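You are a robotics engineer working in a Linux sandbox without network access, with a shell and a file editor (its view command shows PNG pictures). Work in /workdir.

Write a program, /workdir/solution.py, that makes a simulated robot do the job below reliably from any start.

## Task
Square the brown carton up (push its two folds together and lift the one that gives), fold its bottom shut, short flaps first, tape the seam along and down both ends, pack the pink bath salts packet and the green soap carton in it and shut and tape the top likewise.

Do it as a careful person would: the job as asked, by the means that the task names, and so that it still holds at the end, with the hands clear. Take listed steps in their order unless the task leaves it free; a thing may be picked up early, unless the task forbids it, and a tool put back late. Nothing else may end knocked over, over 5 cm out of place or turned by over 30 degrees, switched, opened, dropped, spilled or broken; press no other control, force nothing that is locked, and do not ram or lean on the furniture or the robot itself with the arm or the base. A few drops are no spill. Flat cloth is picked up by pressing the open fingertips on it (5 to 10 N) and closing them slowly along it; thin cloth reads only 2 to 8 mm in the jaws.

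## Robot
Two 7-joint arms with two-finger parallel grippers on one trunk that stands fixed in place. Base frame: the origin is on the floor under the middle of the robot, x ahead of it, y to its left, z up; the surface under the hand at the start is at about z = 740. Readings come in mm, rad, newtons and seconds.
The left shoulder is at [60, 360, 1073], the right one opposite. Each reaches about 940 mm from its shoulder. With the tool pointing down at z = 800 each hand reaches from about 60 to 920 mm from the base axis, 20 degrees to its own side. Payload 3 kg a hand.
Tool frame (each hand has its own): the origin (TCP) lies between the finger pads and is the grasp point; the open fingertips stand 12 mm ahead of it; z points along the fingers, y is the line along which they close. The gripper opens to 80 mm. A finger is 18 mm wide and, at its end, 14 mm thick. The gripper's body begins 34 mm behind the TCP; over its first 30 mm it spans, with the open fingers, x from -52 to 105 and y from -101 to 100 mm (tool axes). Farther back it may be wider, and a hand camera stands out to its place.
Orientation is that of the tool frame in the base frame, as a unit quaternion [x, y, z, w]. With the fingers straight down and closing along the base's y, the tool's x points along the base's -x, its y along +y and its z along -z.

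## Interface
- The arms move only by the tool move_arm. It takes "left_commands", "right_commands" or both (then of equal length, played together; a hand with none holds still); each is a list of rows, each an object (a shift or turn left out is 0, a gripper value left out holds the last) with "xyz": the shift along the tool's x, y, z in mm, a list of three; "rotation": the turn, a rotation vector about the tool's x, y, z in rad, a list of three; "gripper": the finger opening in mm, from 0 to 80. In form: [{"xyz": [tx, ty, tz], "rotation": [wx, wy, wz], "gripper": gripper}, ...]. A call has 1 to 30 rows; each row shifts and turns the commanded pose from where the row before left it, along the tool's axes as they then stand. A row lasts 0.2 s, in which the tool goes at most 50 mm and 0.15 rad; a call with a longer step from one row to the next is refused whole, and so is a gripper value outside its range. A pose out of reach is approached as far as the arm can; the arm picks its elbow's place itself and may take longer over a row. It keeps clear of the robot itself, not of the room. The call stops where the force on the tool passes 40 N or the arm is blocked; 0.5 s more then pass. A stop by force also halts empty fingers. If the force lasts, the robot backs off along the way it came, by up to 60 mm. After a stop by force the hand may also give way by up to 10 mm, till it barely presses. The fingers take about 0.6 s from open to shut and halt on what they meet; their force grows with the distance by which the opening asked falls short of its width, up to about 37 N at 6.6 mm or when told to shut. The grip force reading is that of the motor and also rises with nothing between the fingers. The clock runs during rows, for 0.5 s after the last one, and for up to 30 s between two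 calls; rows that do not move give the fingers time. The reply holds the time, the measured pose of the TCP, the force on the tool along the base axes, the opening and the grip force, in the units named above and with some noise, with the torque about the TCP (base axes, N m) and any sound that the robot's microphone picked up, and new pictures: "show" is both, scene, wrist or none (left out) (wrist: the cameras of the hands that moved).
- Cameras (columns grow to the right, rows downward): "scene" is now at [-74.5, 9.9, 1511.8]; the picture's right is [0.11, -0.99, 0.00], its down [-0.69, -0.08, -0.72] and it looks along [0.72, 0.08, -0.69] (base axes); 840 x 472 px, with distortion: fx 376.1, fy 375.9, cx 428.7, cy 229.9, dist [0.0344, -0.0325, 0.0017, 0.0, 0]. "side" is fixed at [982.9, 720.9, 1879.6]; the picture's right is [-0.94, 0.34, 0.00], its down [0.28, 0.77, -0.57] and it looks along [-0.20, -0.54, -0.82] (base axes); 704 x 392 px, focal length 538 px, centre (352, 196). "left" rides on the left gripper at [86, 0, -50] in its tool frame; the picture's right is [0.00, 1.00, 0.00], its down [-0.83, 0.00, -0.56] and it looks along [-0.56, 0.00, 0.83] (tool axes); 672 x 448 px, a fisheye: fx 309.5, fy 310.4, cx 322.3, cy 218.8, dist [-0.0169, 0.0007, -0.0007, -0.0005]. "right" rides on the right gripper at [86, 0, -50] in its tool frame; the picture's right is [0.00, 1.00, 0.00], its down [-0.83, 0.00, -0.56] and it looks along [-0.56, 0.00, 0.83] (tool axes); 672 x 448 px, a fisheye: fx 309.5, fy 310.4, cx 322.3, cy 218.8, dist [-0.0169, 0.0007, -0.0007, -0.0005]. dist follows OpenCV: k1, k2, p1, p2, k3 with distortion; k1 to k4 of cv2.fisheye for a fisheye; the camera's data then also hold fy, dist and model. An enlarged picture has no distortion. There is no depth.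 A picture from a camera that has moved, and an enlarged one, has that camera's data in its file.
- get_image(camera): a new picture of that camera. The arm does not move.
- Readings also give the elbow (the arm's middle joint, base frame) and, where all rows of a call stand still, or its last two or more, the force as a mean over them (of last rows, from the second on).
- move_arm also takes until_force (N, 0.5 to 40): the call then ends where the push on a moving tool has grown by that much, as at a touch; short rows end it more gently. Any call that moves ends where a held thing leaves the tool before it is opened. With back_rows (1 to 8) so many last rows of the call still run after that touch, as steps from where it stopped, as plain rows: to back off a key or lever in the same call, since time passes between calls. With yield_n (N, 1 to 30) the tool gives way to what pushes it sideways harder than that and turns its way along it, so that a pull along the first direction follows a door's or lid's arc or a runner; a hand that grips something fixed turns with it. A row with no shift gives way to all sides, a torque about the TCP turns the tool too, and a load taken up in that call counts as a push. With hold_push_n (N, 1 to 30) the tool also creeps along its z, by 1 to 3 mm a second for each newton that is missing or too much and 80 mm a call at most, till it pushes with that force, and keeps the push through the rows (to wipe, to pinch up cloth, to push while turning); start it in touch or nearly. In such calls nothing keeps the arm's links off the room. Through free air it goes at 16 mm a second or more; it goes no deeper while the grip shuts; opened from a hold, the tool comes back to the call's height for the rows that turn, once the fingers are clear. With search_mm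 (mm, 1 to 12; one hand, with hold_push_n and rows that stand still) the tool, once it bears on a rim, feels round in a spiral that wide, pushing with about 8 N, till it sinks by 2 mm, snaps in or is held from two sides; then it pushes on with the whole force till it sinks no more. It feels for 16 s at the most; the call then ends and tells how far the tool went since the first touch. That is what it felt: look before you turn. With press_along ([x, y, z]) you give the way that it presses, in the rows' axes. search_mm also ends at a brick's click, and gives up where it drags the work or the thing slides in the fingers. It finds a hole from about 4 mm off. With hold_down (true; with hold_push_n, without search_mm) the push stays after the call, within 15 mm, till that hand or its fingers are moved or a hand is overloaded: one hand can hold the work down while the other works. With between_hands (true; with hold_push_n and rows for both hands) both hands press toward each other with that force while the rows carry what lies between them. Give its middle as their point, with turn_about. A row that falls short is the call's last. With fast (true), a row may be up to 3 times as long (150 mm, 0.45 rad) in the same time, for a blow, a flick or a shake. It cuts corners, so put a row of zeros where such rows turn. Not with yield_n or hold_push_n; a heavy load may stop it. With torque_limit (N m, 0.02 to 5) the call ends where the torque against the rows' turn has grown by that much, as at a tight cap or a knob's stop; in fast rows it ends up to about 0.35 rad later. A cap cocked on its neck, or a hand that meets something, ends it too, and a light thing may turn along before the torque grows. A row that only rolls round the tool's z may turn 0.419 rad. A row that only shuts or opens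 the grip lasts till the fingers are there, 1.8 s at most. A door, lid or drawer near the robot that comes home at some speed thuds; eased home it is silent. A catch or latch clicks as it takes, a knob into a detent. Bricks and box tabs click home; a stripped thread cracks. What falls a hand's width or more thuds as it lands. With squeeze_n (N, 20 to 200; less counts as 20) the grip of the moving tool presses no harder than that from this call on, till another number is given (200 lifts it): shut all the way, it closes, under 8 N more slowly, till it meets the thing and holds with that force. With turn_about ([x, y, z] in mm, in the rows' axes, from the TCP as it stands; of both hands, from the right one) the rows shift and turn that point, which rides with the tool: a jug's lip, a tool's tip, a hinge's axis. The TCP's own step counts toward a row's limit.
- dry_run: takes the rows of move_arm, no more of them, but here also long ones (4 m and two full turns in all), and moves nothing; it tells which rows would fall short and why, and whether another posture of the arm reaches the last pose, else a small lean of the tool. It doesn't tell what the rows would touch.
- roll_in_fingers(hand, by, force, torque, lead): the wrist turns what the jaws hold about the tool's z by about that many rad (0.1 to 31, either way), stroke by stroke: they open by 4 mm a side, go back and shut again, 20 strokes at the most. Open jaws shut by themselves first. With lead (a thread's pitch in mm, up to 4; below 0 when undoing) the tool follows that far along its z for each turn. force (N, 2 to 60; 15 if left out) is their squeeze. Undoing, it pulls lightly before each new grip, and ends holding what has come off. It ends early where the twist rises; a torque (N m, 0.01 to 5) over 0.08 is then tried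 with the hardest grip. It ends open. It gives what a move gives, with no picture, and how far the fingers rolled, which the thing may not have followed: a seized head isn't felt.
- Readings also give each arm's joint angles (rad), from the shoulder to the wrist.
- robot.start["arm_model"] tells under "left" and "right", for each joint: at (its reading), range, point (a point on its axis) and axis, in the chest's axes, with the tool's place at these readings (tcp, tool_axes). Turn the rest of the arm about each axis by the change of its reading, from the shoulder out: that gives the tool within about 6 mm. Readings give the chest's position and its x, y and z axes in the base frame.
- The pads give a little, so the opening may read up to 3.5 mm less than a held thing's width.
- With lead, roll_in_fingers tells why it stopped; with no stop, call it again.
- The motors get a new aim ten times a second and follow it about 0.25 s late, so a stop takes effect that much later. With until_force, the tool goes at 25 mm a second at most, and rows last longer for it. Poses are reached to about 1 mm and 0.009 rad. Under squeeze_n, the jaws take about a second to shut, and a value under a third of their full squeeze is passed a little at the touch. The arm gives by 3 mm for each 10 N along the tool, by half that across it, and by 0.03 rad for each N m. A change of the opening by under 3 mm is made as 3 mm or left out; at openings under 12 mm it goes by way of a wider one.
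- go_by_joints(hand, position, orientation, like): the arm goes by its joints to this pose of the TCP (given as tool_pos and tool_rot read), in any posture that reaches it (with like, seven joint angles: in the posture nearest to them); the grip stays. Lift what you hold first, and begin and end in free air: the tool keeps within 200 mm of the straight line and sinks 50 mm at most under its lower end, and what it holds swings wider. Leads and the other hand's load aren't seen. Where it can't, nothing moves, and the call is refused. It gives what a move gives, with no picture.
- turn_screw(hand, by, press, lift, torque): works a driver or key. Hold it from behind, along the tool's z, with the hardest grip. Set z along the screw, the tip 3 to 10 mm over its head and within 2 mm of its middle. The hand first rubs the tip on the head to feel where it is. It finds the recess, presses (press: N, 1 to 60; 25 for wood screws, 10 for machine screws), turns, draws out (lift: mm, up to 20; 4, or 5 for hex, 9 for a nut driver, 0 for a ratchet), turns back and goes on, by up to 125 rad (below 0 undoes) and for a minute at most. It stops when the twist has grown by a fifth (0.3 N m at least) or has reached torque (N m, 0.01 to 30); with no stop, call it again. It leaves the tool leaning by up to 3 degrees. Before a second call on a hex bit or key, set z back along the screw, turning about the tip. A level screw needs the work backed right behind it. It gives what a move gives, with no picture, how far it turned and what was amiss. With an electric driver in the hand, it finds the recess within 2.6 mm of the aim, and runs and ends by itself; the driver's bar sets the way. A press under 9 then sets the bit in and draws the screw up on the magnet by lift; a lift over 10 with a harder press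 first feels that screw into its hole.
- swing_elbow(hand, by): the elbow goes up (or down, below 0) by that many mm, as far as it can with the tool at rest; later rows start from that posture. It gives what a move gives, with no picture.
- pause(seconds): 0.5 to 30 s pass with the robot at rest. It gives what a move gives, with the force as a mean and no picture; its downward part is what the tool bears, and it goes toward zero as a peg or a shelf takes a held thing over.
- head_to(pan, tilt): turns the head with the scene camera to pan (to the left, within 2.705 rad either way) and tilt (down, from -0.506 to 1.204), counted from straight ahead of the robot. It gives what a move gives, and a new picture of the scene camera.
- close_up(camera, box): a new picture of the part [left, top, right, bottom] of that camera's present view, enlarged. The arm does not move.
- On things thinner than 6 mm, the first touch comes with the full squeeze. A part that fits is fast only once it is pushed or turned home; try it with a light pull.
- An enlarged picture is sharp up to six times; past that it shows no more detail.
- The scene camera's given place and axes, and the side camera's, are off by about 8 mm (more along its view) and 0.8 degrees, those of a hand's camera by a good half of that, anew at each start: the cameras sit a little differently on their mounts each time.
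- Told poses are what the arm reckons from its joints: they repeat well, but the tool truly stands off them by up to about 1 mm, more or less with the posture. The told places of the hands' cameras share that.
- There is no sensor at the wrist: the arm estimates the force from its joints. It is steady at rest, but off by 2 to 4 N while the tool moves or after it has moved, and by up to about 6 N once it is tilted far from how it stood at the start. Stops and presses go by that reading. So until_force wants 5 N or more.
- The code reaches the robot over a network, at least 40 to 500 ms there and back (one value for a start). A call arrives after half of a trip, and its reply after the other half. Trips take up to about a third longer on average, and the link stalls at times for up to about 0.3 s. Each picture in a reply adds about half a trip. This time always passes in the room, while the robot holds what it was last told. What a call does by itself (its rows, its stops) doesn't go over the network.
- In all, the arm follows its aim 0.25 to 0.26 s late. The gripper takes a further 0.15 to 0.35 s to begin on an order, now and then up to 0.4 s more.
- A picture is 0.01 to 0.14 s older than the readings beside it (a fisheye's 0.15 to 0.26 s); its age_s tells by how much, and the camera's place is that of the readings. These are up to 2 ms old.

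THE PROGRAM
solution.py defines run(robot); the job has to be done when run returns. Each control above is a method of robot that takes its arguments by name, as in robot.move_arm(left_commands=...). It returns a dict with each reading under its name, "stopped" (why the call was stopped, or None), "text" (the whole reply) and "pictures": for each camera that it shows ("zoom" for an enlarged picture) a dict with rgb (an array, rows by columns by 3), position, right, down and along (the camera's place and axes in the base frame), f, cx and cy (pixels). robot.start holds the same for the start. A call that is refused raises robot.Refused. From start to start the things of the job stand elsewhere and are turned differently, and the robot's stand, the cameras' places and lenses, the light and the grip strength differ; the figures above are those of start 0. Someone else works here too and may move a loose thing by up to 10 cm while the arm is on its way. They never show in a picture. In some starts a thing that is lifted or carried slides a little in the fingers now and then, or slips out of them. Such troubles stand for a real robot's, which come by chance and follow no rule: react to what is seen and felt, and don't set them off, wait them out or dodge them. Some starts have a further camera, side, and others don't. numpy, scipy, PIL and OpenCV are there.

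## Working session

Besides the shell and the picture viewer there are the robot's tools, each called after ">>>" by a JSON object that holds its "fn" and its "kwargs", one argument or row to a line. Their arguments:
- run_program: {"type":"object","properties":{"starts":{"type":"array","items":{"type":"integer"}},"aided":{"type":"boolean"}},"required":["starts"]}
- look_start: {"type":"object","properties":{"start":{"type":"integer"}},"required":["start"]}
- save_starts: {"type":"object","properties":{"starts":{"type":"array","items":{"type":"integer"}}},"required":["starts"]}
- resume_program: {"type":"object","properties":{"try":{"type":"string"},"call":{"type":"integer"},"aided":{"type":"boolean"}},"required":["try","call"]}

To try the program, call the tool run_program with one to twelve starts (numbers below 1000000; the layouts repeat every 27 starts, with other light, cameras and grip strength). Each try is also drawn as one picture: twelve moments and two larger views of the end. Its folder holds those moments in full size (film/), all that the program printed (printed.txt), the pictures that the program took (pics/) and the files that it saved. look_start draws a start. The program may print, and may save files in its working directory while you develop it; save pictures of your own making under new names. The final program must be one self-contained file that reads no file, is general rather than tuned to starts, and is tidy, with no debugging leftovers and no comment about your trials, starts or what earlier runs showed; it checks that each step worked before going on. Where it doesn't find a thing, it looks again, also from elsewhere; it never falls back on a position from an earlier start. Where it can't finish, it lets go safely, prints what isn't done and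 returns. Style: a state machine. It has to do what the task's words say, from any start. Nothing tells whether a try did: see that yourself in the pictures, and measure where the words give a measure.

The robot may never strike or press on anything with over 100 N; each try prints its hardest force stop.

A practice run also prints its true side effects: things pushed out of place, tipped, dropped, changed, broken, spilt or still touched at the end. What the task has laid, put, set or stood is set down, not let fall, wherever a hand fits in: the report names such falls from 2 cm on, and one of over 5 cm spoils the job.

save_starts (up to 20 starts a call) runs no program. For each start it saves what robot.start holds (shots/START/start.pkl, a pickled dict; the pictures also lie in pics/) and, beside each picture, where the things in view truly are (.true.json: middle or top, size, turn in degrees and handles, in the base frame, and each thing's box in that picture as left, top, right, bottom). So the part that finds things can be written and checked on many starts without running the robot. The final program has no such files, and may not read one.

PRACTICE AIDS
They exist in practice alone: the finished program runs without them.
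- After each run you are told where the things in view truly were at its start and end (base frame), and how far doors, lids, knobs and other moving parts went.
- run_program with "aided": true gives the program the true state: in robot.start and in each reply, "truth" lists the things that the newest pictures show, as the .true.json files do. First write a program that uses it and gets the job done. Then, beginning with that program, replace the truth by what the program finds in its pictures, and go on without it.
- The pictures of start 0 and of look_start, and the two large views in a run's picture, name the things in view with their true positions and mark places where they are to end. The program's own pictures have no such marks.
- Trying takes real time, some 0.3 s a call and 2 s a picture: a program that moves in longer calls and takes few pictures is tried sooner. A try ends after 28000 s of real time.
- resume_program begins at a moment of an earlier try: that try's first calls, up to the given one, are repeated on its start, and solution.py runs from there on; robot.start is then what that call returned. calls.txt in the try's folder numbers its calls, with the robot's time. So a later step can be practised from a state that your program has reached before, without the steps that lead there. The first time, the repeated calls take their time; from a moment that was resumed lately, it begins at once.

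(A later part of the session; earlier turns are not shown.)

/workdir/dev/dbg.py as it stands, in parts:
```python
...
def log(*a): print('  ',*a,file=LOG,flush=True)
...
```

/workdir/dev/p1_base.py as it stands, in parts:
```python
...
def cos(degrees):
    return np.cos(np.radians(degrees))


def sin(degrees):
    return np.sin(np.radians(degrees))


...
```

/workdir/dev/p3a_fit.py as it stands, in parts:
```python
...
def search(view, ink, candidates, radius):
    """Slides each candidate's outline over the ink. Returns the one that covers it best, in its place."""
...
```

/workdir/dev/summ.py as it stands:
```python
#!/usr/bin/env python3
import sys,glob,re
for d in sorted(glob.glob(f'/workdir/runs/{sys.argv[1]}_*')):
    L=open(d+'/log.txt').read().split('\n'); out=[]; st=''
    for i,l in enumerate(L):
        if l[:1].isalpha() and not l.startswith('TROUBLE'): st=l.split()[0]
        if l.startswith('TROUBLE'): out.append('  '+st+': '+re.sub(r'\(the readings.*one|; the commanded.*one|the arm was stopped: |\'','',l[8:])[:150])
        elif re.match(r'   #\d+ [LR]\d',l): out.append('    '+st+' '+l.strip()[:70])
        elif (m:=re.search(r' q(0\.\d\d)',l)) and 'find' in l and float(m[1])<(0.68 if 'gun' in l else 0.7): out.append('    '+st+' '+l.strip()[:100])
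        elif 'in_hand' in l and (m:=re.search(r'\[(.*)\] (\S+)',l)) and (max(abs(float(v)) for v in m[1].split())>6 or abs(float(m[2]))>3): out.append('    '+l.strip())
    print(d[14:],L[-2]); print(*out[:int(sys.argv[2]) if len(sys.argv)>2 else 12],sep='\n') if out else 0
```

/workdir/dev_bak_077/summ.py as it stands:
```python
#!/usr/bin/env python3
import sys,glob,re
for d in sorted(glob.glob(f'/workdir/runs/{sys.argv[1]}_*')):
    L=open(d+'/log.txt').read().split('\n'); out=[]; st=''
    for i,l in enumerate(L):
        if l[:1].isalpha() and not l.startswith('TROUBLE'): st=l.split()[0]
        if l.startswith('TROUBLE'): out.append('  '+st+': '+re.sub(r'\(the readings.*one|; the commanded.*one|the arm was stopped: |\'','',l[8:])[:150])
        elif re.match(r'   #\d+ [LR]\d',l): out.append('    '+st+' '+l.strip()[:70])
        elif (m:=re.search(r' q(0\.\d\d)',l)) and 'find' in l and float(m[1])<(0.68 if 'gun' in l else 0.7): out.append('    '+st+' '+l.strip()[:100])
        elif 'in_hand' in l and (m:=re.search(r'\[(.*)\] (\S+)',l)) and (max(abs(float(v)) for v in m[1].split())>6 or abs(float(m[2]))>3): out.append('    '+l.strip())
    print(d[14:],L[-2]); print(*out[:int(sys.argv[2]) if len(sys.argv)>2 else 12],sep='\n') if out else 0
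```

>>> {"fn": "run_program", "kwargs": {
  "starts": [77,78,79,80,81,82,83,84,85,86,87,88],
  "aided": true
}}

```text
start 77: the program ran to its end; ended at 872 s after 376 calls; force stops 0; side effects: none; picture: runs/083_start77/film.png
truly, at the start (base frame, mm): brown carton middle [707.0, -59.0, 742.0], turned -84.0 degrees; pink bath salts packet middle [591.0, 343.0, 761.0], turned -2.0 degrees; brown carton inside top [662.0, -64.0, 818.0], turned -84.0 degrees; green soap carton middle [613.0, 168.0, 756.0], turned -48.0 degrees; brown carton back bottom flap middle [634.0, -218.0, 751.0], turned to 0.0 degrees (shut 90.0, open 0.0); brown carton front bottom flap middle [619.0, -69.0, 742.0], turned to 0.0 degrees (shut 90.0, open 0.0); brown carton left bottom flap middle [619.0, -38.0, 748.0], turned to 0.0 degrees (shut 90.0, open 0.0); brown carton right bottom flap middle [641.0, -247.0, 744.0], turned to -0.0 degrees (shut 90.0, open 0.0); brown carton back wall middle [723.0, -208.0, 751.0], turned to 178.0 degrees (shut 90.0, open 0.0); brown carton left wall middle [704.0, -29.0, 748.0], turned to 2.0 degrees (shut 90.0, open 0.0); brown carton left top flap middle [788.0, -20.0, 748.0], turned to 0.0 degrees (shut 90.0, open 0.0); brown carton back top flap middle [811.0, -199.0, 751.0], turned to 0.0 degrees (shut 90.0, open 0.0); brown carton front top flap middle [795.0, -50.0, 742.0], turned to 0.0 degrees (shut 90.0, open 0.0)
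truly, at the end (base frame, mm): brown carton middle [640.0, -139.0, 792.0], turned 159.0 degrees; pink bath salts packet middle [668.0, -55.0, 764.0], turned 68.0 degrees; brown carton inside top [667.0, -68.0, 748.0], turned 159.0 degrees; green soap carton middle [670.0, -53.0, 801.0], turned 69.0 degrees
truly, parts that move: brown carton back bottom flap turns from 90 (shut) to 0 (open) degrees: 0 at the start, 0 to 90.4 on the way, 90 at the end; brown carton front bottom flap turns from 90 (shut) to 0 (open) degrees: 0 at the start, -2.1 to 90.4 on the way, 90 at the end; brown carton left bottom flap turns from 90 (shut) to 0 (open) degrees: 0 at the start, 0 to 165.3 on the way, 91.5 at the end; brown carton right bottom flap turns from 90 (shut) to 0 (open) degrees: -0 at the start, -0 to 154.3 on the way, 89.7 at the end; brown carton back wall turns from 90 (shut) to 0 (open) degrees: 178 at the start, 45 to 178 on the way, 92.5 at the end; brown carton left wall turns from 90 (shut) to 0 (open) degrees: 2 at the start, 2 to 135 on the way, 87.5 at the end; brown carton left top flap turns from 90 (shut) to 0 (open) degrees: 0 at the start, -26.5 to 161.6 on the way, 92.8 at the end; brown carton back top flap turns from 90 (shut) to 0 (open) degrees: 0 at the start, -55.3 to 90.4 on the way, 90.4 at the end
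tape: 213 mm along the seam, 64 and 62 mm down the ends
tape_far_end: the roller does not meet the lid
return_gun: the held thing has slipped out of the fingers
tape: 213 mm along the seam, 90 and 90 mm down the ends
The carton is packed, and taped at the bottom and the top.

start 78: the program ran to its end; ended at 714 s after 348 calls; force stops 0; side effects: none; picture: runs/083_start78/film.png
truly, at the start (base frame, mm): brown carton middle [652.0, -198.0, 742.0], turned -76.0 degrees; pink bath salts packet middle [656.0, 150.0, 761.0], turned -25.0 degrees; brown carton inside top [609.0, -208.0, 818.0], turned -76.0 degrees; green soap carton middle [696.0, -9.0, 756.0], turned -17.0 degrees; brown carton front bottom flap middle [566.0, -219.0, 742.0], turned to 0.0 degrees (shut 90.0, open 0.0); brown carton left bottom flap middle [563.0, -188.0, 748.0], turned to 0.0 degrees (shut 90.0, open 0.0); brown carton back bottom flap middle [601.0, -364.0, 751.0], turned to 0.0 degrees (shut 90.0, open 0.0); brown carton left wall middle [645.0, -168.0, 748.0], turned to 2.0 degrees (shut 90.0, open 0.0); brown carton back wall middle [688.0, -343.0, 751.0], turned to 178.0 degrees (shut 90.0, open 0.0); brown carton left top flap middle [728.0, -148.0, 748.0], turned to 0.0 degrees (shut 90.0, open 0.0); brown carton front top flap middle [739.0, -177.0, 742.0], turned to 0.0 degrees (shut 90.0, open 0.0); brown carton back top flap middle [774.0, -323.0, 751.0], turned to 0.0 degrees (shut 90.0, open 0.0); red tape gun middle [736.0, -569.0, 769.0], turned 25.0 degrees
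truly, at the end (base frame, mm): brown carton middle [636.0, -182.0, 792.0], turned 160.0 degrees; pink bath salts packet middle [662.0, -97.0, 764.0], turned 70.0 degrees; brown carton inside top [662.0, -110.0, 748.0], turned 160.0 degrees; green soap carton middle [664.0, -95.0, 801.0], turned 70.0 degrees
truly, parts that move: brown carton front bottom flap turns from 90 (shut) to 0 (open) degrees: 0 at the start, -2.8 to 90.4 on the way, 90 at the end; brown carton left bottom flap turns from 90 (shut) to 0 (open) degrees: 0 at the start, 0 to 160.1 on the way, 89.7 at the end; brown carton back bottom flap turns from 90 (shut) to 0 (open) degrees: 0 at the start, 0 to 90.4 on the way, 90 at the end; brown carton left wall turns from 90 (shut) to 0 (open) degrees: 2 at the start, 2 to 135 on the way, 87.5 at the end; brown carton back wall turns from 90 (shut) to 0 (open) degrees: 178 at the start, 45 to 178 on the way, 92.5 at the end; brown carton left top flap turns from 90 (shut) to 0 (open) degrees: 0 at the start, -25.3 to 159.6 on the way, 91.2 at the end; brown carton front top flap turns from 90 (shut) to 0 (open) degrees: 0 at the start, -55.3 to 90.4 on the way, 90.3 at the end; brown carton back top flap turns from 90 (shut) to 0 (open) degrees: 0 at the start, -54.7 to 90.4 on the way, 90.4 at the end
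tape: 213 mm along the seam, 62 and 62 mm down the ends
tape: 213 mm along the seam, 90 and 90 mm down the ends
The carton is packed, and taped at the bottom and the top.

start 79: the program ran to its end; ended at 820 s after 345 calls; force stops 0; side effects: none; picture: runs/083_start79/film.png
truly, at the start (base frame, mm): brown carton middle [663.0, -218.0, 742.0], turned -72.0 degrees; pink bath salts packet middle [850.0, 65.0, 761.0], turned -155.0 degrees; brown carton inside top [621.0, -232.0, 818.0], turned -72.0 degrees; green soap carton middle [602.0, -4.0, 756.0], turned -22.0 degrees; brown carton left bottom flap middle [573.0, -215.0, 748.0], turned to 0.0 degrees (shut 90.0, open 0.0); brown carton front bottom flap middle [579.0, -245.0, 742.0], turned to 0.0 degrees (shut 90.0, open 0.0); brown carton left wall middle [654.0, -190.0, 748.0], turned to 2.0 degrees (shut 90.0, open 0.0); brown carton back bottom flap middle [624.0, -388.0, 751.0], turned to 0.0 degrees (shut 90.0, open 0.0); brown carton back wall middle [708.0, -361.0, 751.0], turned to 178.0 degrees (shut 90.0, open 0.0); brown carton left top flap middle [735.0, -164.0, 748.0], turned to 0.0 degrees (shut 90.0, open 0.0); brown carton front top flap middle [748.0, -192.0, 742.0], turned to 0.0 degrees (shut 90.0, open 0.0); brown carton back top flap middle [793.0, -334.0, 751.0], turned to 0.0 degrees (shut 90.0, open 0.0)
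truly, at the end (base frame, mm): brown carton middle [659.0, -201.0, 792.0], turned 160.0 degrees; pink bath salts packet middle [686.0, -117.0, 764.0], turned 70.0 degrees; brown carton inside top [685.0, -129.0, 748.0], turned 160.0 degrees; green soap carton middle [686.0, -117.0, 801.0], turned 69.0 degrees
truly, parts that move: brown carton left bottom flap turns from 90 (shut) to 0 (open) degrees: 0 at the start, 0 to 159.5 on the way, 89.7 at the end; brown carton front bottom flap turns from 90 (shut) to 0 (open) degrees: 0 at the start, -1.9 to 90.4 on the way, 90 at the end; brown carton left wall turns from 90 (shut) to 0 (open) degrees: 2 at the start, 2 to 135 on the way, 87.4 at the end; brown carton back bottom flap turns from 90 (shut) to 0 (open) degrees: 0 at the start, 0 to 90.4 on the way, 90 at the end; brown carton back wall turns from 90 (shut) to 0 (open) degrees: 178 at the start, 45 to 178 on the way, 92.6 at the end; brown carton left top flap turns from 90 (shut) to 0 (open) degrees: 0 at the start, -25.4 to 159.9 on the way, 92 at the end; brown carton front top flap turns from 90 (shut) to 0 (open) degrees: 0 at the start, -53.6 to 90.4 on the way, 90.3 at the end; brown carton back top flap turns from 90 (shut) to 0 (open) degrees: 0 at the start, -54 to 90.4 on the way, 90.4 at the end
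tape: 213 mm along the seam, 62 and 62 mm down the ends
tape: 213 mm along the seam, 90 and 90 mm down the ends
The carton is packed, and taped at the bottom and the top.

start 80: the program ran to its end; ended at 707 s after 344 calls; force stops 0; side effects: none; picture: runs/083_start80/film.png
truly, at the start (base frame, mm): brown carton middle [709.0, -189.0, 742.0], turned -79.0 degrees; pink bath salts packet middle [810.0, 132.0, 761.0], turned 109.0 degrees; brown carton inside top [665.0, -197.0, 818.0], turned -79.0 degrees; green soap carton middle [629.0, 41.0, 756.0], turned -71.0 degrees; brown carton back bottom flap middle [649.0, -352.0, 751.0], turned to 0.0 degrees (shut 90.0, open 0.0); brown carton front bottom flap middle [621.0, -205.0, 742.0], turned to 0.0 degrees (shut 90.0, open 0.0); brown carton right bottom flap middle [658.0, -381.0, 744.0], turned to -0.0 degrees (shut 90.0, open 0.0); brown carton left bottom flap middle [620.0, -175.0, 748.0], turned to 0.0 degrees (shut 90.0, open 0.0); brown carton left wall middle [703.0, -159.0, 748.0], turned to 2.0 degrees (shut 90.0, open 0.0); brown carton left top flap middle [787.0, -143.0, 748.0], turned to 0.0 degrees (shut 90.0, open 0.0); brown carton back wall middle [736.0, -336.0, 751.0], turned to 178.0 degrees (shut 90.0, open 0.0); brown carton front top flap middle [796.0, -172.0, 742.0], turned to 0.0 degrees (shut 90.0, open 0.0)
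truly, at the end (base frame, mm): brown carton middle [659.0, -199.0, 792.0], turned 160.0 degrees; pink bath salts packet middle [686.0, -115.0, 764.0], turned -110.0 degrees; brown carton inside top [685.0, -127.0, 748.0], turned 160.0 degrees; green soap carton middle [686.0, -113.0, 801.0], turned 70.0 degrees
truly, parts that move: brown carton back bottom flap turns from 90 (shut) to 0 (open) degrees: 0 at the start, 0 to 90.4 on the way, 90 at the end; brown carton front bottom flap turns from 90 (shut) to 0 (open) degrees: 0 at the start, -2 to 90.4 on the way, 90 at the end; brown carton right bottom flap turns from 90 (shut) to 0 (open) degrees: -0 at the start, -0 to 159.5 on the way, 89.7 at the end; brown carton left bottom flap turns from 90 (shut) to 0 (open) degrees: 0 at the start, 0 to 159.2 on the way, 89.7 at the end; brown carton left wall turns from 90 (shut) to 0 (open) degrees: 2 at the start, 2 to 135 on the way, 87.5 at the end; brown carton left top flap turns from 90 (shut) to 0 (open) degrees: 0 at the start, -25.9 to 158.8 on the way, 90.6 at the end; brown carton back wall turns from 90 (shut) to 0 (open) degrees: 178 at the start, 45 to 178 on the way, 92.5 at the end; brown carton front top flap turns from 90 (shut) to 0 (open) degrees: 0 at the start, -55 to 90.4 on the way, 90.3 at the end
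tape: 213 mm along the seam, 62 and 64 mm down the ends
tape: 213 mm along the seam, 90 and 90 mm down the ends
The carton is packed, and taped at the bottom and the top.

start 81: the program ran to its end; ended at 791 s after 399 calls; force stops 0; side effects: none; picture: runs/083_start81/film.png
truly, at the start (base frame, mm): brown carton middle [662.0, -4.0, 742.0], turned -84.0 degrees; pink bath salts packet middle [844.0, 250.0, 761.0], turned -119.0 degrees; brown carton inside top [617.0, -9.0, 818.0], turned -84.0 degrees; green soap carton middle [839.0, 110.0, 756.0], turned 48.0 degrees; brown carton back bottom flap middle [588.0, -162.0, 751.0], turned to 0.0 degrees (shut 90.0, open 0.0); brown carton right bottom flap middle [595.0, -192.0, 744.0], turned to -0.0 degrees (shut 90.0, open 0.0); brown carton back wall middle [677.0, -153.0, 751.0], turned to 178.0 degrees (shut 90.0, open 0.0); brown carton right wall middle [679.0, -184.0, 744.0], turned to 2.0 degrees (shut 90.0, open 0.0); brown carton right top flap middle [764.0, -175.0, 744.0], turned to -0.0 degrees (shut 90.0, open 0.0); brown carton back top flap middle [765.0, -145.0, 751.0], turned to 0.0 degrees (shut 90.0, open 0.0); brown carton front bottom flap middle [573.0, -13.0, 742.0], turned to 0.0 degrees (shut 90.0, open 0.0); brown carton left bottom flap middle [574.0, 17.0, 748.0], turned to 0.0 degrees (shut 90.0, open 0.0); brown carton left wall middle [659.0, 26.0, 748.0], turned to 2.0 degrees (shut 90.0, open 0.0); brown carton front top flap middle [750.0, 4.0, 742.0], turned to 0.0 degrees (shut 90.0, open 0.0); brown carton left top flap middle [743.0, 34.0, 748.0], turned to 0.0 degrees (shut 90.0, open 0.0)
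truly, at the end (base frame, mm): brown carton middle [677.0, -146.0, 792.0], turned 160.0 degrees; pink bath salts packet middle [704.0, -62.0, 764.0], turned -110.0 degrees; brown carton inside top [703.0, -74.0, 748.0], turned 160.0 degrees; green soap carton middle [705.0, -60.0, 801.0], turned 70.0 degrees
truly, parts that move: brown carton back bottom flap turns from 90 (shut) to 0 (open) degrees: 0 at the start, 0 to 90.4 on the way, 90 at the end; brown carton right bottom flap turns from 90 (shut) to 0 (open) degrees: -0 at the start, -0 to 161.7 on the way, 89.7 at the end; brown carton back wall turns from 90 (shut) to 0 (open) degrees: 178 at the start, 45 to 178 on the way, 92.6 at the end; brown carton right wall turns from 90 (shut) to 0 (open) degrees: 2 at the start, 2 to 135 on the way, 87.4 at the end; brown carton right top flap turns from 90 (shut) to 0 (open) degrees: -0 at the start, -25 to 159.1 on the way, 90.9 at the end; brown carton back top flap turns from 90 (shut) to 0 (open) degrees: 0 at the start, -54.6 to 90.3 on the way, 90.3 at the end; brown carton front bottom flap turns from 90 (shut) to 0 (open) degrees: 0 at the start, 0 to 90.3 on the way, 90 at the end; brown carton left bottom flap turns from 90 (shut) to 0 (open) degrees: 0 at the start, 0 to 154.3 on the way, 89.7 at the end
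clear_space: the held thing has slipped out of the fingers
tape: 213 mm along the seam, 62 and 60 mm down the ends
take_gun: the held thing has slipped out of the fingers
tape: 213 mm along the seam, 90 and 90 mm down the ends
The carton is packed, and taped at the bottom and the top.

start 82: the program ran to its end; ended at 764 s after 360 calls; force stops 0; side effects: none; picture: runs/083_start82/film.png
truly, at the start (base frame, mm): brown carton middle [629.0, -193.0, 742.0], turned -80.0 degrees; pink bath salts packet middle [625.0, 48.0, 761.0], turned 55.0 degrees; brown carton inside top [585.0, -200.0, 818.0], turned -80.0 degrees; green soap carton middle [518.0, 118.0, 756.0], turned 81.0 degrees; brown carton back bottom flap middle [566.0, -356.0, 751.0], turned to 0.0 degrees (shut 90.0, open 0.0); brown carton front bottom flap middle [541.0, -208.0, 742.0], turned to 0.0 degrees (shut 90.0, open 0.0); brown carton right bottom flap middle [575.0, -385.0, 744.0], turned to -0.0 degrees (shut 90.0, open 0.0); brown carton left bottom flap middle [540.0, -177.0, 748.0], turned to 0.0 degrees (shut 90.0, open 0.0); brown carton back wall middle [654.0, -340.0, 751.0], turned to 178.0 degrees (shut 90.0, open 0.0); brown carton left wall middle [623.0, -163.0, 748.0], turned to 2.0 degrees (shut 90.0, open 0.0); brown carton back top flap middle [742.0, -325.0, 751.0], turned to 0.0 degrees (shut 90.0, open 0.0); red tape gun middle [671.0, -532.0, 769.0], turned 36.0 degrees; brown carton front top flap middle [716.0, -178.0, 742.0], turned to 0.0 degrees (shut 90.0, open 0.0); brown carton left top flap middle [707.0, -149.0, 748.0], turned to 0.0 degrees (shut 90.0, open 0.0)
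truly, at the end (base frame, mm): brown carton middle [639.0, -144.0, 792.0], turned 159.0 degrees; pink bath salts packet middle [666.0, -61.0, 764.0], turned 69.0 degrees; brown carton inside top [666.0, -72.0, 748.0], turned 159.0 degrees; green soap carton middle [667.0, -60.0, 801.0], turned 70.0 degrees; red tape gun middle [670.0, -530.0, 769.0], turned 36.0 degrees
truly, parts that move: brown carton back bottom flap turns from 90 (shut) to 0 (open) degrees: 0 at the start, 0 to 90.4 on the way, 90 at the end; brown carton front bottom flap turns from 90 (shut) to 0 (open) degrees: 0 at the start, -1.5 to 90.4 on the way, 90 at the end; brown carton right bottom flap turns from 90 (shut) to 0 (open) degrees: -0 at the start, -0 to 160.2 on the way, 89.7 at the end; brown carton left bottom flap turns from 90 (shut) to 0 (open) degrees: 0 at the start, 0 to 157.6 on the way, 89.7 at the end; brown carton back wall turns from 90 (shut) to 0 (open) degrees: 178 at the start, 45 to 178 on the way, 92.6 at the end; brown carton left wall turns from 90 (shut) to 0 (open) degrees: 2 at the start, 2 to 135 on the way, 87.4 at the end; brown carton back top flap turns from 90 (shut) to 0 (open) degrees: 0 at the start, -54.8 to 90.4 on the way, 90.4 at the end; brown carton front top flap turns from 90 (shut) to 0 (open) degrees: 0 at the start, -54.4 to 90.4 on the way, 90.3 at the end
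clear_space: the fingers did not close on the green packet
tape: 213 mm along the seam, 62 and 62 mm down the ends
tape: 213 mm along the seam, 90 and 90 mm down the ends
The carton is packed, and taped at the bottom and the top.

start 83: the program ran to its end; ended at 727 s after 384 calls; force stops 0; side effects: none; picture: runs/083_start83/film.png
truly, at the start (base frame, mm): brown carton middle [705.0, -175.0, 742.0], turned -90.0 degrees; pink bath salts packet middle [881.0, 32.0, 761.0], turned -58.0 degrees; brown carton inside top [660.0, -175.0, 818.0], turned -90.0 degrees; green soap carton middle [578.0, 64.0, 756.0], turned 20.0 degrees; brown carton back bottom flap middle [616.0, -325.0, 751.0], turned to 0.0 degrees (shut 90.0, open 0.0); brown carton right bottom flap middle [620.0, -355.0, 744.0], turned to -0.0 degrees (shut 90.0, open 0.0); brown carton back wall middle [705.0, -325.0, 751.0], turned to 178.0 degrees (shut 90.0, open 0.0); brown carton front bottom flap middle [616.0, -175.0, 742.0], turned to 0.0 degrees (shut 90.0, open 0.0); brown carton right wall middle [705.0, -355.0, 744.0], turned to 2.0 degrees (shut 90.0, open 0.0); brown carton left bottom flap middle [620.0, -145.0, 748.0], turned to 0.0 degrees (shut 90.0, open 0.0); brown carton left wall middle [705.0, -145.0, 748.0], turned to 2.0 degrees (shut 90.0, open 0.0); brown carton back top flap middle [794.0, -325.0, 751.0], turned to 0.0 degrees (shut 90.0, open 0.0); brown carton right top flap middle [790.0, -355.0, 744.0], turned to -0.0 degrees (shut 90.0, open 0.0); brown carton front top flap middle [794.0, -175.0, 742.0], turned to 0.0 degrees (shut 90.0, open 0.0); brown carton left top flap middle [790.0, -145.0, 748.0], turned to 0.0 degrees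 (shut 90.0, open 0.0); red tape gun middle [744.0, -586.0, 769.0], turned 10.0 degrees
truly, at the end (base frame, mm): brown carton middle [658.0, -199.0, 792.0], turned 160.0 degrees; pink bath salts packet middle [685.0, -114.0, 764.0], turned 70.0 degrees; brown carton inside top [684.0, -127.0, 748.0], turned 160.0 degrees; green soap carton middle [686.0, -114.0, 801.0], turned 70.0 degrees
truly, parts that move: brown carton back bottom flap turns from 90 (shut) to 0 (open) degrees: 0 at the start, 0 to 90.4 on the way, 90 at the end; brown carton right bottom flap turns from 90 (shut) to 0 (open) degrees: -0 at the start, -0 to 158.4 on the way, 89.7 at the end; brown carton back wall turns from 90 (shut) to 0 (open) degrees: 178 at the start, 45 to 178 on the way, 92.6 at the end; brown carton front bottom flap turns from 90 (shut) to 0 (open) degrees: 0 at the start, -2.2 to 90.3 on the way, 90 at the end; brown carton right wall turns from 90 (shut) to 0 (open) degrees: 2 at the start, 2 to 135 on the way, 87.4 at the end; brown carton left bottom flap turns from 90 (shut) to 0 (open) degrees: 0 at the start, 0 to 159.2 on the way, 89.7 at the end; brown carton left wall turns from 90 (shut) to 0 (open) degrees: 2 at the start, 2 to 135 on the way, 87.4 at the end; brown carton back top flap turns from 90 (shut) to 0 (open) degrees: 0 at the start, -54.2 to 90.4 on the way, 90.4 at the end
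clear_space: the fingers did not close on the green packet
clear_space: the held thing has slipped out of the fingers
tape: 213 mm along the seam, 62 and 62 mm down the ends
tape_far_end: the held thing has slipped out of the fingers
tape: 213 mm along the seam, 90 and 90 mm down the ends
The carton is packed, and taped at the bottom and the top.

start 84: the program ran to its end; ended at 701 s after 357 calls; force stops 0; side effects: none; picture: runs/083_start84/film.png
truly, at the start (base frame, mm): brown carton middle [704.0, -72.0, 742.0], turned -82.0 degrees; pink bath salts packet middle [759.0, 188.0, 761.0], turned 134.0 degrees; brown carton inside top [660.0, -78.0, 818.0], turned -82.0 degrees; green soap carton middle [636.0, 114.0, 756.0], turned -140.0 degrees; brown carton back bottom flap middle [638.0, -233.0, 751.0], turned to 0.0 degrees (shut 90.0, open 0.0); brown carton back wall middle [726.0, -220.0, 751.0], turned to 178.0 degrees (shut 90.0, open 0.0); brown carton front bottom flap middle [616.0, -85.0, 742.0], turned to 0.0 degrees (shut 90.0, open 0.0); brown carton left bottom flap middle [616.0, -54.0, 748.0], turned to 0.0 degrees (shut 90.0, open 0.0); brown carton back top flap middle [814.0, -207.0, 751.0], turned to 0.0 degrees (shut 90.0, open 0.0); brown carton left wall middle [700.0, -42.0, 748.0], turned to 2.0 degrees (shut 90.0, open 0.0); brown carton front top flap middle [792.0, -59.0, 742.0], turned to 0.0 degrees (shut 90.0, open 0.0); red tape gun middle [736.0, -423.0, 769.0], turned 6.0 degrees; brown carton left top flap middle [784.0, -30.0, 748.0], turned to 0.0 degrees (shut 90.0, open 0.0); carton leaflet middle [984.0, -63.0, 873.0], turned -97.0 degrees
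truly, at the end (base frame, mm): brown carton middle [657.0, -145.0, 792.0], turned 160.0 degrees; pink bath salts packet middle [684.0, -61.0, 764.0], turned -110.0 degrees; brown carton inside top [683.0, -73.0, 748.0], turned 160.0 degrees; green soap carton middle [685.0, -57.0, 801.0], turned -111.0 degrees
truly, parts that move: brown carton back bottom flap turns from 90 (shut) to 0 (open) degrees: 0 at the start, 0 to 90.4 on the way, 90 at the end; brown carton back wall turns from 90 (shut) to 0 (open) degrees: 178 at the start, 45 to 178 on the way, 92.5 at the end; brown carton front bottom flap turns from 90 (shut) to 0 (open) degrees: 0 at the start, -1.9 to 90.3 on the way, 90 at the end; brown carton left bottom flap turns from 90 (shut) to 0 (open) degrees: 0 at the start, 0 to 159.1 on the way, 89.7 at the end; brown carton back top flap turns from 90 (shut) to 0 (open) degrees: 0 at the start, -55.1 to 90.4 on the way, 90.4 at the end; brown carton left wall turns from 90 (shut) to 0 (open) degrees: 2 at the start, 2 to 135 on the way, 87.5 at the end; brown carton front top flap turns from 90 (shut) to 0 (open) degrees: 0 at the start, -53.8 to 90.4 on the way, 90.3 at the end; brown carton left top flap turns from 90 (shut) to 0 (open) degrees: 0 at the start, -26 to 160.5 on the way, 91.9 at the end
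tape: 213 mm along the seam, 64 and 60 mm down the ends
pack: the fingers did not close on the pink packet
tape: 213 mm along the seam, 90 and 90 mm down the ends
The carton is packed, and taped at the bottom and the top.

start 85: the program ran to its end; ended at 802 s after 345 calls; force stops 0; side effects: none; picture: runs/083_start85/film.png
truly, at the start (base frame, mm): brown carton middle [755.0, -25.0, 742.0], turned -90.0 degrees; pink bath salts packet middle [612.0, 196.0, 761.0], turned -114.0 degrees; brown carton inside top [710.0, -25.0, 818.0], turned -90.0 degrees; green soap carton middle [752.0, 138.0, 756.0], turned -98.0 degrees; brown carton right bottom flap middle [670.0, -205.0, 744.0], turned to -0.0 degrees (shut 90.0, open 0.0); brown carton back bottom flap middle [666.0, -175.0, 751.0], turned to 0.0 degrees (shut 90.0, open 0.0); brown carton right wall middle [755.0, -205.0, 744.0], turned to 2.0 degrees (shut 90.0, open 0.0); brown carton back wall middle [755.0, -175.0, 751.0], turned to 178.0 degrees (shut 90.0, open 0.0); brown carton right top flap middle [840.0, -205.0, 744.0], turned to -0.0 degrees (shut 90.0, open 0.0); brown carton back top flap middle [844.0, -175.0, 751.0], turned to 0.0 degrees (shut 90.0, open 0.0); red tape gun middle [794.0, -436.0, 769.0], turned 10.0 degrees; brown carton front bottom flap middle [666.0, -25.0, 742.0], turned to 0.0 degrees (shut 90.0, open 0.0); brown carton left bottom flap middle [670.0, 5.0, 748.0], turned to 0.0 degrees (shut 90.0, open 0.0); brown carton left wall middle [755.0, 5.0, 748.0], turned to 2.0 degrees (shut 90.0, open 0.0); brown carton front top flap middle [844.0, -25.0, 742.0], turned to 0.0 degrees (shut 90.0, open 0.0); brown carton left top flap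 middle [840.0, 5.0, 748.0], turned to 0.0 degrees (shut 90.0, open 0.0)
truly, at the end (base frame, mm): brown carton middle [677.0, -144.0, 792.0], turned 160.0 degrees; pink bath salts packet middle [703.0, -59.0, 764.0], turned -110.0 degrees; brown carton inside top [703.0, -72.0, 748.0], turned 160.0 degrees; green soap carton middle [704.0, -56.0, 801.0], turned -110.0 degrees
truly, parts that move: brown carton right bottom flap turns from 90 (shut) to 0 (open) degrees: -0 at the start, -0 to 160.4 on the way, 89.7 at the end; brown carton back bottom flap turns from 90 (shut) to 0 (open) degrees: 0 at the start, 0 to 90.4 on the way, 90 at the end; brown carton right wall turns from 90 (shut) to 0 (open) degrees: 2 at the start, 2 to 135 on the way, 87.5 at the end; brown carton back wall turns from 90 (shut) to 0 (open) degrees: 178 at the start, 45 to 178 on the way, 92.5 at the end; brown carton right top flap turns from 90 (shut) to 0 (open) degrees: -0 at the start, -26 to 159.6 on the way, 92 at the end; brown carton back top flap turns from 90 (shut) to 0 (open) degrees: 0 at the start, -55.5 to 90.4 on the way, 90.4 at the end; brown carton front bottom flap turns from 90 (shut) to 0 (open) degrees: 0 at the start, -2.4 to 90.4 on the way, 90 at the end; brown carton left bottom flap turns from 90 (shut) to 0 (open) degrees: 0 at the start, 0 to 159.4 on the way, 89.7 at the end
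tape: 213 mm along the seam, 62 and 62 mm down the ends
tape: 213 mm along the seam, 90 and 90 mm down the ends
The carton is packed, and taped at the bottom and the top.

start 86: the program ran to its end; ended at 711 s after 344 calls; force stops 0; side effects: none; picture: runs/083_start86/film.png
truly, at the start (base frame, mm): brown carton middle [706.0, -223.0, 742.0], turned -108.0 degrees; pink bath salts packet middle [749.0, -30.0, 761.0], turned -90.0 degrees; brown carton inside top [664.0, -209.0, 818.0], turned -108.0 degrees; green soap carton middle [677.0, 101.0, 756.0], turned 141.0 degrees; brown carton back bottom flap middle [575.0, -338.0, 751.0], turned to 0.0 degrees (shut 90.0, open 0.0); brown carton right bottom flap middle [569.0, -367.0, 744.0], turned to -0.0 degrees (shut 90.0, open 0.0); brown carton back wall middle [659.0, -365.0, 751.0], turned to 178.0 degrees (shut 90.0, open 0.0); brown carton right wall middle [650.0, -394.0, 744.0], turned to 2.0 degrees (shut 90.0, open 0.0); brown carton front bottom flap middle [622.0, -195.0, 742.0], turned to 0.0 degrees (shut 90.0, open 0.0); brown carton left bottom flap middle [635.0, -168.0, 748.0], turned to 0.0 degrees (shut 90.0, open 0.0); brown carton back top flap middle [744.0, -393.0, 751.0], turned to 0.0 degrees (shut 90.0, open 0.0); brown carton left wall middle [715.0, -194.0, 748.0], turned to 2.0 degrees (shut 90.0, open 0.0)
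truly, at the end (base frame, mm): brown carton middle [659.0, -200.0, 792.0], turned 160.0 degrees; pink bath salts packet middle [684.0, -115.0, 764.0], turned -109.0 degrees; brown carton inside top [684.0, -128.0, 748.0], turned 160.0 degrees; green soap carton middle [685.0, -114.0, 801.0], turned -110.0 degrees
truly, parts that move: brown carton back bottom flap turns from 90 (shut) to 0 (open) degrees: 0 at the start, 0 to 90.4 on the way, 90 at the end; brown carton right bottom flap turns from 90 (shut) to 0 (open) degrees: -0 at the start, -0 to 155.3 on the way, 89.7 at the end; brown carton back wall turns from 90 (shut) to 0 (open) degrees: 178 at the start, 45 to 178 on the way, 92.5 at the end; brown carton right wall turns from 90 (shut) to 0 (open) degrees: 2 at the start, 2 to 135 on the way, 87.5 at the end; brown carton front bottom flap turns from 90 (shut) to 0 (open) degrees: 0 at the start, -2.1 to 90.4 on the way, 90 at the end; brown carton left bottom flap turns from 90 (shut) to 0 (open) degrees: 0 at the start, 0 to 164.5 on the way, 90.9 at the end; brown carton back top flap turns from 90 (shut) to 0 (open) degrees: 0 at the start, -54.1 to 90.4 on the way, 90.4 at the end; brown carton left wall turns from 90 (shut) to 0 (open) degrees: 2 at the start, 2 to 135 on the way, 87.5 at the end
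tape: 213 mm along the seam, 62 and 62 mm down the ends
tape: 213 mm along the seam, 90 and 90 mm down the ends
The carton is packed, and taped at the bottom and the top.

start 87: the program ran to its end; ended at 708 s after 359 calls; force stops 0; side effects: none; picture: runs/083_start87/film.png
truly, at the start (base frame, mm): brown carton middle [605.0, -125.0, 742.0], turned -90.0 degrees; pink bath salts packet middle [731.0, 152.0, 761.0], turned 136.0 degrees; brown carton inside top [560.0, -125.0, 818.0], turned -90.0 degrees; green soap carton middle [546.0, 199.0, 756.0], turned -108.0 degrees; brown carton back wall middle [605.0, -275.0, 751.0], turned to 178.0 degrees (shut 90.0, open 0.0); brown carton back bottom flap middle [516.0, -275.0, 751.0], turned to 0.0 degrees (shut 90.0, open 0.0); brown carton right bottom flap middle [520.0, -305.0, 744.0], turned to -0.0 degrees (shut 90.0, open 0.0); brown carton right wall middle [605.0, -305.0, 744.0], turned to 2.0 degrees (shut 90.0, open 0.0); brown carton back top flap middle [694.0, -275.0, 751.0], turned to 0.0 degrees (shut 90.0, open 0.0); brown carton right top flap middle [690.0, -305.0, 744.0], turned to -0.0 degrees (shut 90.0, open 0.0); brown carton front bottom flap middle [516.0, -125.0, 742.0], turned to 0.0 degrees (shut 90.0, open 0.0); brown carton left bottom flap middle [520.0, -95.0, 748.0], turned to 0.0 degrees (shut 90.0, open 0.0); brown carton left wall middle [605.0, -95.0, 748.0], turned to 2.0 degrees (shut 90.0, open 0.0); brown carton front top flap middle [694.0, -125.0, 742.0], turned to 0.0 degrees (shut 90.0, open 0.0); brown carton left top flap middle [690.0, -95.0, 748.0], turned to 0.0 degrees (shut 90.0, open 0.0); red tape gun middle [644.0, -536.0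, 769.0], turned 10.0 degrees
truly, at the end (base frame, mm): brown carton middle [658.0, -154.0, 792.0], turned 160.0 degrees; pink bath salts packet middle [684.0, -70.0, 764.0], turned -111.0 degrees; brown carton inside top [684.0, -82.0, 748.0], turned 160.0 degrees; green soap carton middle [684.0, -69.0, 801.0], turned -111.0 degrees; red tape gun middle [648.0, -535.0, 769.0], turned 10.0 degrees
truly, parts that move: brown carton back wall turns from 90 (shut) to 0 (open) degrees: 178 at the start, 45 to 178 on the way, 92.6 at the end; brown carton back bottom flap turns from 90 (shut) to 0 (open) degrees: 0 at the start, 0 to 90.4 on the way, 90 at the end; brown carton right bottom flap turns from 90 (shut) to 0 (open) degrees: -0 at the start, -0 to 158.6 on the way, 89.7 at the end; brown carton right wall turns from 90 (shut) to 0 (open) degrees: 2 at the start, 2 to 135 on the way, 87.4 at the end; brown carton back top flap turns from 90 (shut) to 0 (open) degrees: 0 at the start, -54.5 to 90.4 on the way, 90.4 at the end; brown carton right top flap turns from 90 (shut) to 0 (open) degrees: -0 at the start, -25.5 to 159.2 on the way, 90.9 at the end; brown carton front bottom flap turns from 90 (shut) to 0 (open) degrees: 0 at the start, -2.3 to 90.3 on the way, 90 at the end; brown carton left bottom flap turns from 90 (shut) to 0 (open) degrees: 0 at the start, 0 to 159.6 on the way, 89.7 at the end
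tape: 213 mm along the seam, 62 and 62 mm down the ends
take_gun: the held thing has slipped out of the fingers
tape: 213 mm along the seam, 90 and 90 mm down the ends
The carton is packed, and taped at the bottom and the top.

start 88: the program ran to its end; ended at 727 s after 359 calls; force stops 0; side effects: none; picture: runs/083_start88/film.png
truly, at the start (base frame, mm): brown carton middle [719.0, -186.0, 742.0], turned -97.0 degrees; pink bath salts packet middle [777.0, 55.0, 761.0], turned -148.0 degrees; brown carton inside top [674.0, -181.0, 818.0], turned -97.0 degrees; green soap carton middle [614.0, 80.0, 756.0], turned -21.0 degrees; brown carton back bottom flap middle [612.0, -324.0, 751.0], turned to 0.0 degrees (shut 90.0, open 0.0); brown carton right bottom flap middle [612.0, -354.0, 744.0], turned to -0.0 degrees (shut 90.0, open 0.0); brown carton back wall middle [700.0, -335.0, 751.0], turned to 178.0 degrees (shut 90.0, open 0.0); brown carton front bottom flap middle [630.0, -175.0, 742.0], turned to 0.0 degrees (shut 90.0, open 0.0); brown carton right wall middle [696.0, -365.0, 744.0], turned to 2.0 degrees (shut 90.0, open 0.0); brown carton left bottom flap middle [638.0, -146.0, 748.0], turned to 0.0 degrees (shut 90.0, open 0.0); brown carton left wall middle [722.0, -156.0, 748.0], turned to 2.0 degrees (shut 90.0, open 0.0); brown carton back top flap middle [788.0, -346.0, 751.0], turned to 0.0 degrees (shut 90.0, open 0.0); red tape gun middle [687.0, -602.0, 769.0], turned 31.0 degrees; brown carton front top flap middle [807.0, -197.0, 742.0], turned to 0.0 degrees (shut 90.0, open 0.0); brown carton left top flap middle [807.0, -167.0, 748.0], turned to 0.0 degrees (shut 90.0, open 0.0)
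truly, at the end (base frame, mm): brown carton middle [658.0, -198.0, 792.0], turned 160.0 degrees; pink bath salts packet middle [684.0, -114.0, 764.0], turned -110.0 degrees; brown carton inside top [684.0, -126.0, 748.0], turned 160.0 degrees; green soap carton middle [685.0, -114.0, 801.0], turned 70.0 degrees
truly, parts that move: brown carton back bottom flap turns from 90 (shut) to 0 (open) degrees: 0 at the start, 0 to 90.4 on the way, 90 at the end; brown carton right bottom flap turns from 90 (shut) to 0 (open) degrees: -0 at the start, -0 to 160.1 on the way, 89.7 at the end; brown carton back wall turns from 90 (shut) to 0 (open) degrees: 178 at the start, 45 to 178 on the way, 92.5 at the end; brown carton front bottom flap turns from 90 (shut) to 0 (open) degrees: 0 at the start, -2.2 to 90.3 on the way, 90 at the end; brown carton right wall turns from 90 (shut) to 0 (open) degrees: 2 at the start, 2 to 135 on the way, 87.5 at the end; brown carton left bottom flap turns from 90 (shut) to 0 (open) degrees: 0 at the start, 0 to 158.2 on the way, 89.7 at the end; brown carton left wall turns from 90 (shut) to 0 (open) degrees: 2 at the start, 2 to 135 on the way, 87.5 at the end; brown carton back top flap turns from 90 (shut) to 0 (open) degrees: 0 at the start, -54.9 to 90.4 on the way, 90.4 at the end
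tape: 213 mm along the seam, 62 and 62 mm down the ends
pack: the arm was stopped: stopped in row 5 (left hand): the force on the tool changed by as much as was asked; the commanded pose now lies on the row's line, as far along as the tool got
tape: 213 mm along the seam, 90 and 90 mm down the ends
The carton is packed, and taped at the bottom and the top.
```

```bash
cd /workdir/dev; ./summ.py 083 7 | cut -c1-130 | grep -v "square #" | head -70; grep -B8 -A14 "does not meet" ../runs/083_start77/log.txt | cut -c1-140; grep -h glimpse ../runs/083_*/log.txt | awk '{print $8, $10,$11,$12}' | awk '{printf "%s ",$0} NR%4==0{print ""}' | sed 's/| d//g'
```

```text
083_start77 END #376 t871
  tape_far_end: the roller does not meet the lid #298 [tape_far_end:1477]
    tape_seam #346 L714,-70,860 F-8,4,21 o39
    tape_near_end #347 R386,35,886 F2,0,-6 o22
    return_gun #354 R688,-420,824 F1,-2,-1 o0 stopped in row 26 (right hand): the hel
  return_gun: the held thing has slipped out of the fingers #354 [return_gun:1514, swing:277, go:246]
083_start78 END #348 t713
083_start79 END #345 t818
083_start80 END #344 t706
083_start81 END #399 t790
    clear_space #47 L843,247,797 F1,1,-0 o35 stopped in row 2 (left hand): the held th
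  clear_space: the held thing has slipped out of the fingers #47 [clear_space:1024, fetch:1053, pick:1085]
    take_gun #321 R801,-552,820 F-0,-1,-1 o0 stopped in row 7 (right hand): the hel
  take_gun: the held thing has slipped out of the fingers #321 [take_gun:1404, go:246]
083_start82 END #360 t762
  clear_space: the fingers did not close on the green packet #29 [clear_space:1024, fetch:1053, pick:1083]
083_start83 END #384 t727
  clear_space: the fingers did not close on the green packet #29 [clear_space:1024, fetch:1053, pick:1083]
    clear_space #41 L662,36,788 F0,0,-0 o42 stopped in row 2 (left hand): the held thi
  clear_space: the held thing has slipped out of the fingers #41 [clear_space:1024, fetch:1053, pick:1085]
    clear_space #73 L570,190,788 F1,0,2 o53 stopped in row 5 (left hand): the force on
    tape_far_end #319 R698,-555,851 F1,-0,1 o0 stopped in row 6 (right hand): the held 
  tape_far_end: the held thing has slipped out of the fingers #319 [tape_far_end:1455, swing:277, go:246]
083_start84 END #357 t700
  pack: the fingers did not close on the pink packet #222 [pack:1603, pick:1083]
083_start85 END #345 t801
083_start86 END #344 t710
083_start87 END #359 t707
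    take_gun #293 R615,-554,818 F1,2,-0 o0 stopped in row 7 (right hand): the held 
  take_gun: the held thing has slipped out of the fingers #293 [take_gun:1404, go:246]
083_start88 END #359 t726
    pack #243 L546,189,786 F-2,-2,-1 o72 stopped in row 5 (left hand): the forc
  pack: stopped in row 5 (left hand): the force on the tool changed by as much as was asked; the commanded pose now lies on the ro
   #264 find carton 677,-70 y-19.7 up c90 L-25,-26 S85,85 q0.83  | d -5.4,1.4,0.3 c90 L-99,-99 S-99,-99
   #273 find carton 678,-72 y-19.3 up c92 L44,42 S85,85 q0.84  | d -3.2,0.6,-0.3 c90 L-99,-99 S-99,-99
take_gun #273 t628
   #275 find gun 726,-407 y0.4 q0.86  
tape_far_end #280 t645
   #282 in_hand gun [5.3 0.  0.2] -0.9 q0.78
   #284 find carton 678,-72 y-19.2 up c92 L43,42 S85,85 q0.81  | d -0.0,-0.5,-0.2 c88 L44,44 S92,93
   #291 glimpse carton 683,-72 y-19.3 up c92 L90,90 S90,90 q0.80  | d 4.8,-0.6,-0.3 c88 L90,90 S92,93
TROUBLE the roller does not meet the lid #298 ['tape_far_end:1477']
recover #298 t683
return_gun #302 t694
   #310 find carton 666,-68 y-21.3 up c94 L59,54 S90,90 q0.80  | d 0.7,-0.6,-0.3 c90 L-99,-99 S-99,-99
check_tape #310 t712
   #312 find carton 666,-68 y-21.3 up c94 L59,54 S90,90 q0.84  | d 0.5,-0.7,-0.3 c90 L-99,-99 S-99,-99
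   #314 find gun 758,-407 y1.1 q0.87  
take_gun #314 t712
   #316 find gun 758,-406 y1.1 q0.86  
tape_far_end #321 t736
   #323 in_hand gun [4.9 0.  0.1] -0.5 q0.73
   #325 find carton 666,-68 y-21.3 up c94 L59,54 S90,90 q0.85  | d 3.6,-1.8,-0.3 c88 L53,53 S92,93
   #332 glimpse carton 668,-68 y-21.0 up c94 L90,90 S90,90 q0.75  | d 4.5,-1.5,0.0 c88 L90,90 S92,93
tape_seam #336 t774
   #341 glimpse carton 667,-68 y-20.8 up c94 L90,90 S90,90 q0.77  | d 4.2,-1.4,0.2 c88 L90,90 S92,93
L90,90 q0.95  L90,90 q0.95  L90,90 q0.80  L90,90 q0.75  
L90,90 q0.77  L90,90 q0.86  L90,90 q0.87  L90,90 q0.80  
L90,90 q0.72  L90,90 q0.91  L90,90 q0.89  L90,90 q0.86  
L90,90 q0.80  L90,90 q1.00  L90,90 q0.95  L90,90 q0.84  
L90,90 q0.81  L90,90 q1.00  L90,90 q0.92  L90,90 q0.84  
L90,90 q0.82  L90,90 q1.00  L90,90 q0.96  L90,90 q0.83  
L90,90 q0.84  L90,90 q1.00  L90,90 q0.92  L90,90 q0.86  
L90,90 q0.73  L90,90 q0.99  L90,90 q0.91  L90,90 q0.81  
L90,90 q0.80  L90,90 q1.00  L90,90 q0.91  L90,90 q0.80  
L90,90 q0.79  L90,90 q0.99  L90,90 q0.92  L90,90 q0.84  
L90,90 q0.77  L90,90 q0.93  L90,90 q0.90  L90,90 q0.74  
L90,90 q0.72  L90,90 q1.00  L90,90 q0.96  L90,90 q0.85  
L90,90 q0.83  
```

```bash
cd /workdir/dev; cat > /tmp/v6.py <<'E'
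import glob,re,numpy as np
R={}
for f in sorted(glob.glob('/workdir/runs/083_*/log.txt')):
    st=''
    for l in open(f):
        if l[0].isalpha() and not l.startswith('TROUBLE'): st=l.split()[0]
        m=re.search(r'(find|glimpse) carton (\S+),(\S+) y(\S+) (\w+) .*\| d (\S+),(\S+),(\S+)',l)
        if m and st in('tape_far_end','tape_seam'):
            dx,dy=float(m[6]),float(m[7]); a=np.radians(-20)
            R.setdefault((m[5],st,m[1]),[]).append((dx*np.cos(a)+dy*np.sin(a),-dx*np.sin(a)+dy*np.cos(a),float(m[8])))
np.set_printoptions(precision=1,suppress=True,linewidth=200)
for k,v in sorted(R.items()): v=np.array(v); print(k,'along',v[:,0],'across',v[:,1].mean().round(1),v[:,1].std().round(1),'yaw',v[:,2].mean().round(1),v[:,2].std().round(1))
E
python3 /tmp/v6.py
```

```text
('down', 'tape_far_end', 'find') along [1.3 1.9 0.4 0.9 1.1 0.9 0.1 2.6 1.6 0.5 2.  0.6] across 0.0 0.6 yaw 0.5 0.3
('down', 'tape_far_end', 'glimpse') along [0.7 2.1 0.4 0.6 0.9 0.5 1.2 1.9 1.8 0.5 2.3 1.2] across 0.7 0.5 yaw 0.6 0.2
('down', 'tape_seam', 'glimpse') along [1.5 1.7 0.8 2.6 0.8 1.1 0.6 2.6 2.2 0.9 2.2 0.6] across 0.3 0.5 yaw 0.4 0.3
('up', 'tape_far_end', 'find') along [ 0.2  4.  -0.5 -1.8 -1.  -0.9 -0.5 -1.7 -0.9 -0.1 -1.  -0.2 -1.4] across -0.6 0.4 yaw 0.2 0.4
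('up', 'tape_far_end', 'glimpse') along [4.7 4.7 4.2 1.1 5.1 4.4 4.2 0.  4.4 5.  0.6 4.9 4.1] across 0.8 0.6 yaw 0.1 0.4
('up', 'tape_seam', 'glimpse') along [ 4.4 -0.7  1.9  2.9  4.1  3.6 -1.9 -0.4  2.9 -1.4 -0.1 -1.7] across 0.3 0.6 yaw 0.3 0.4
```

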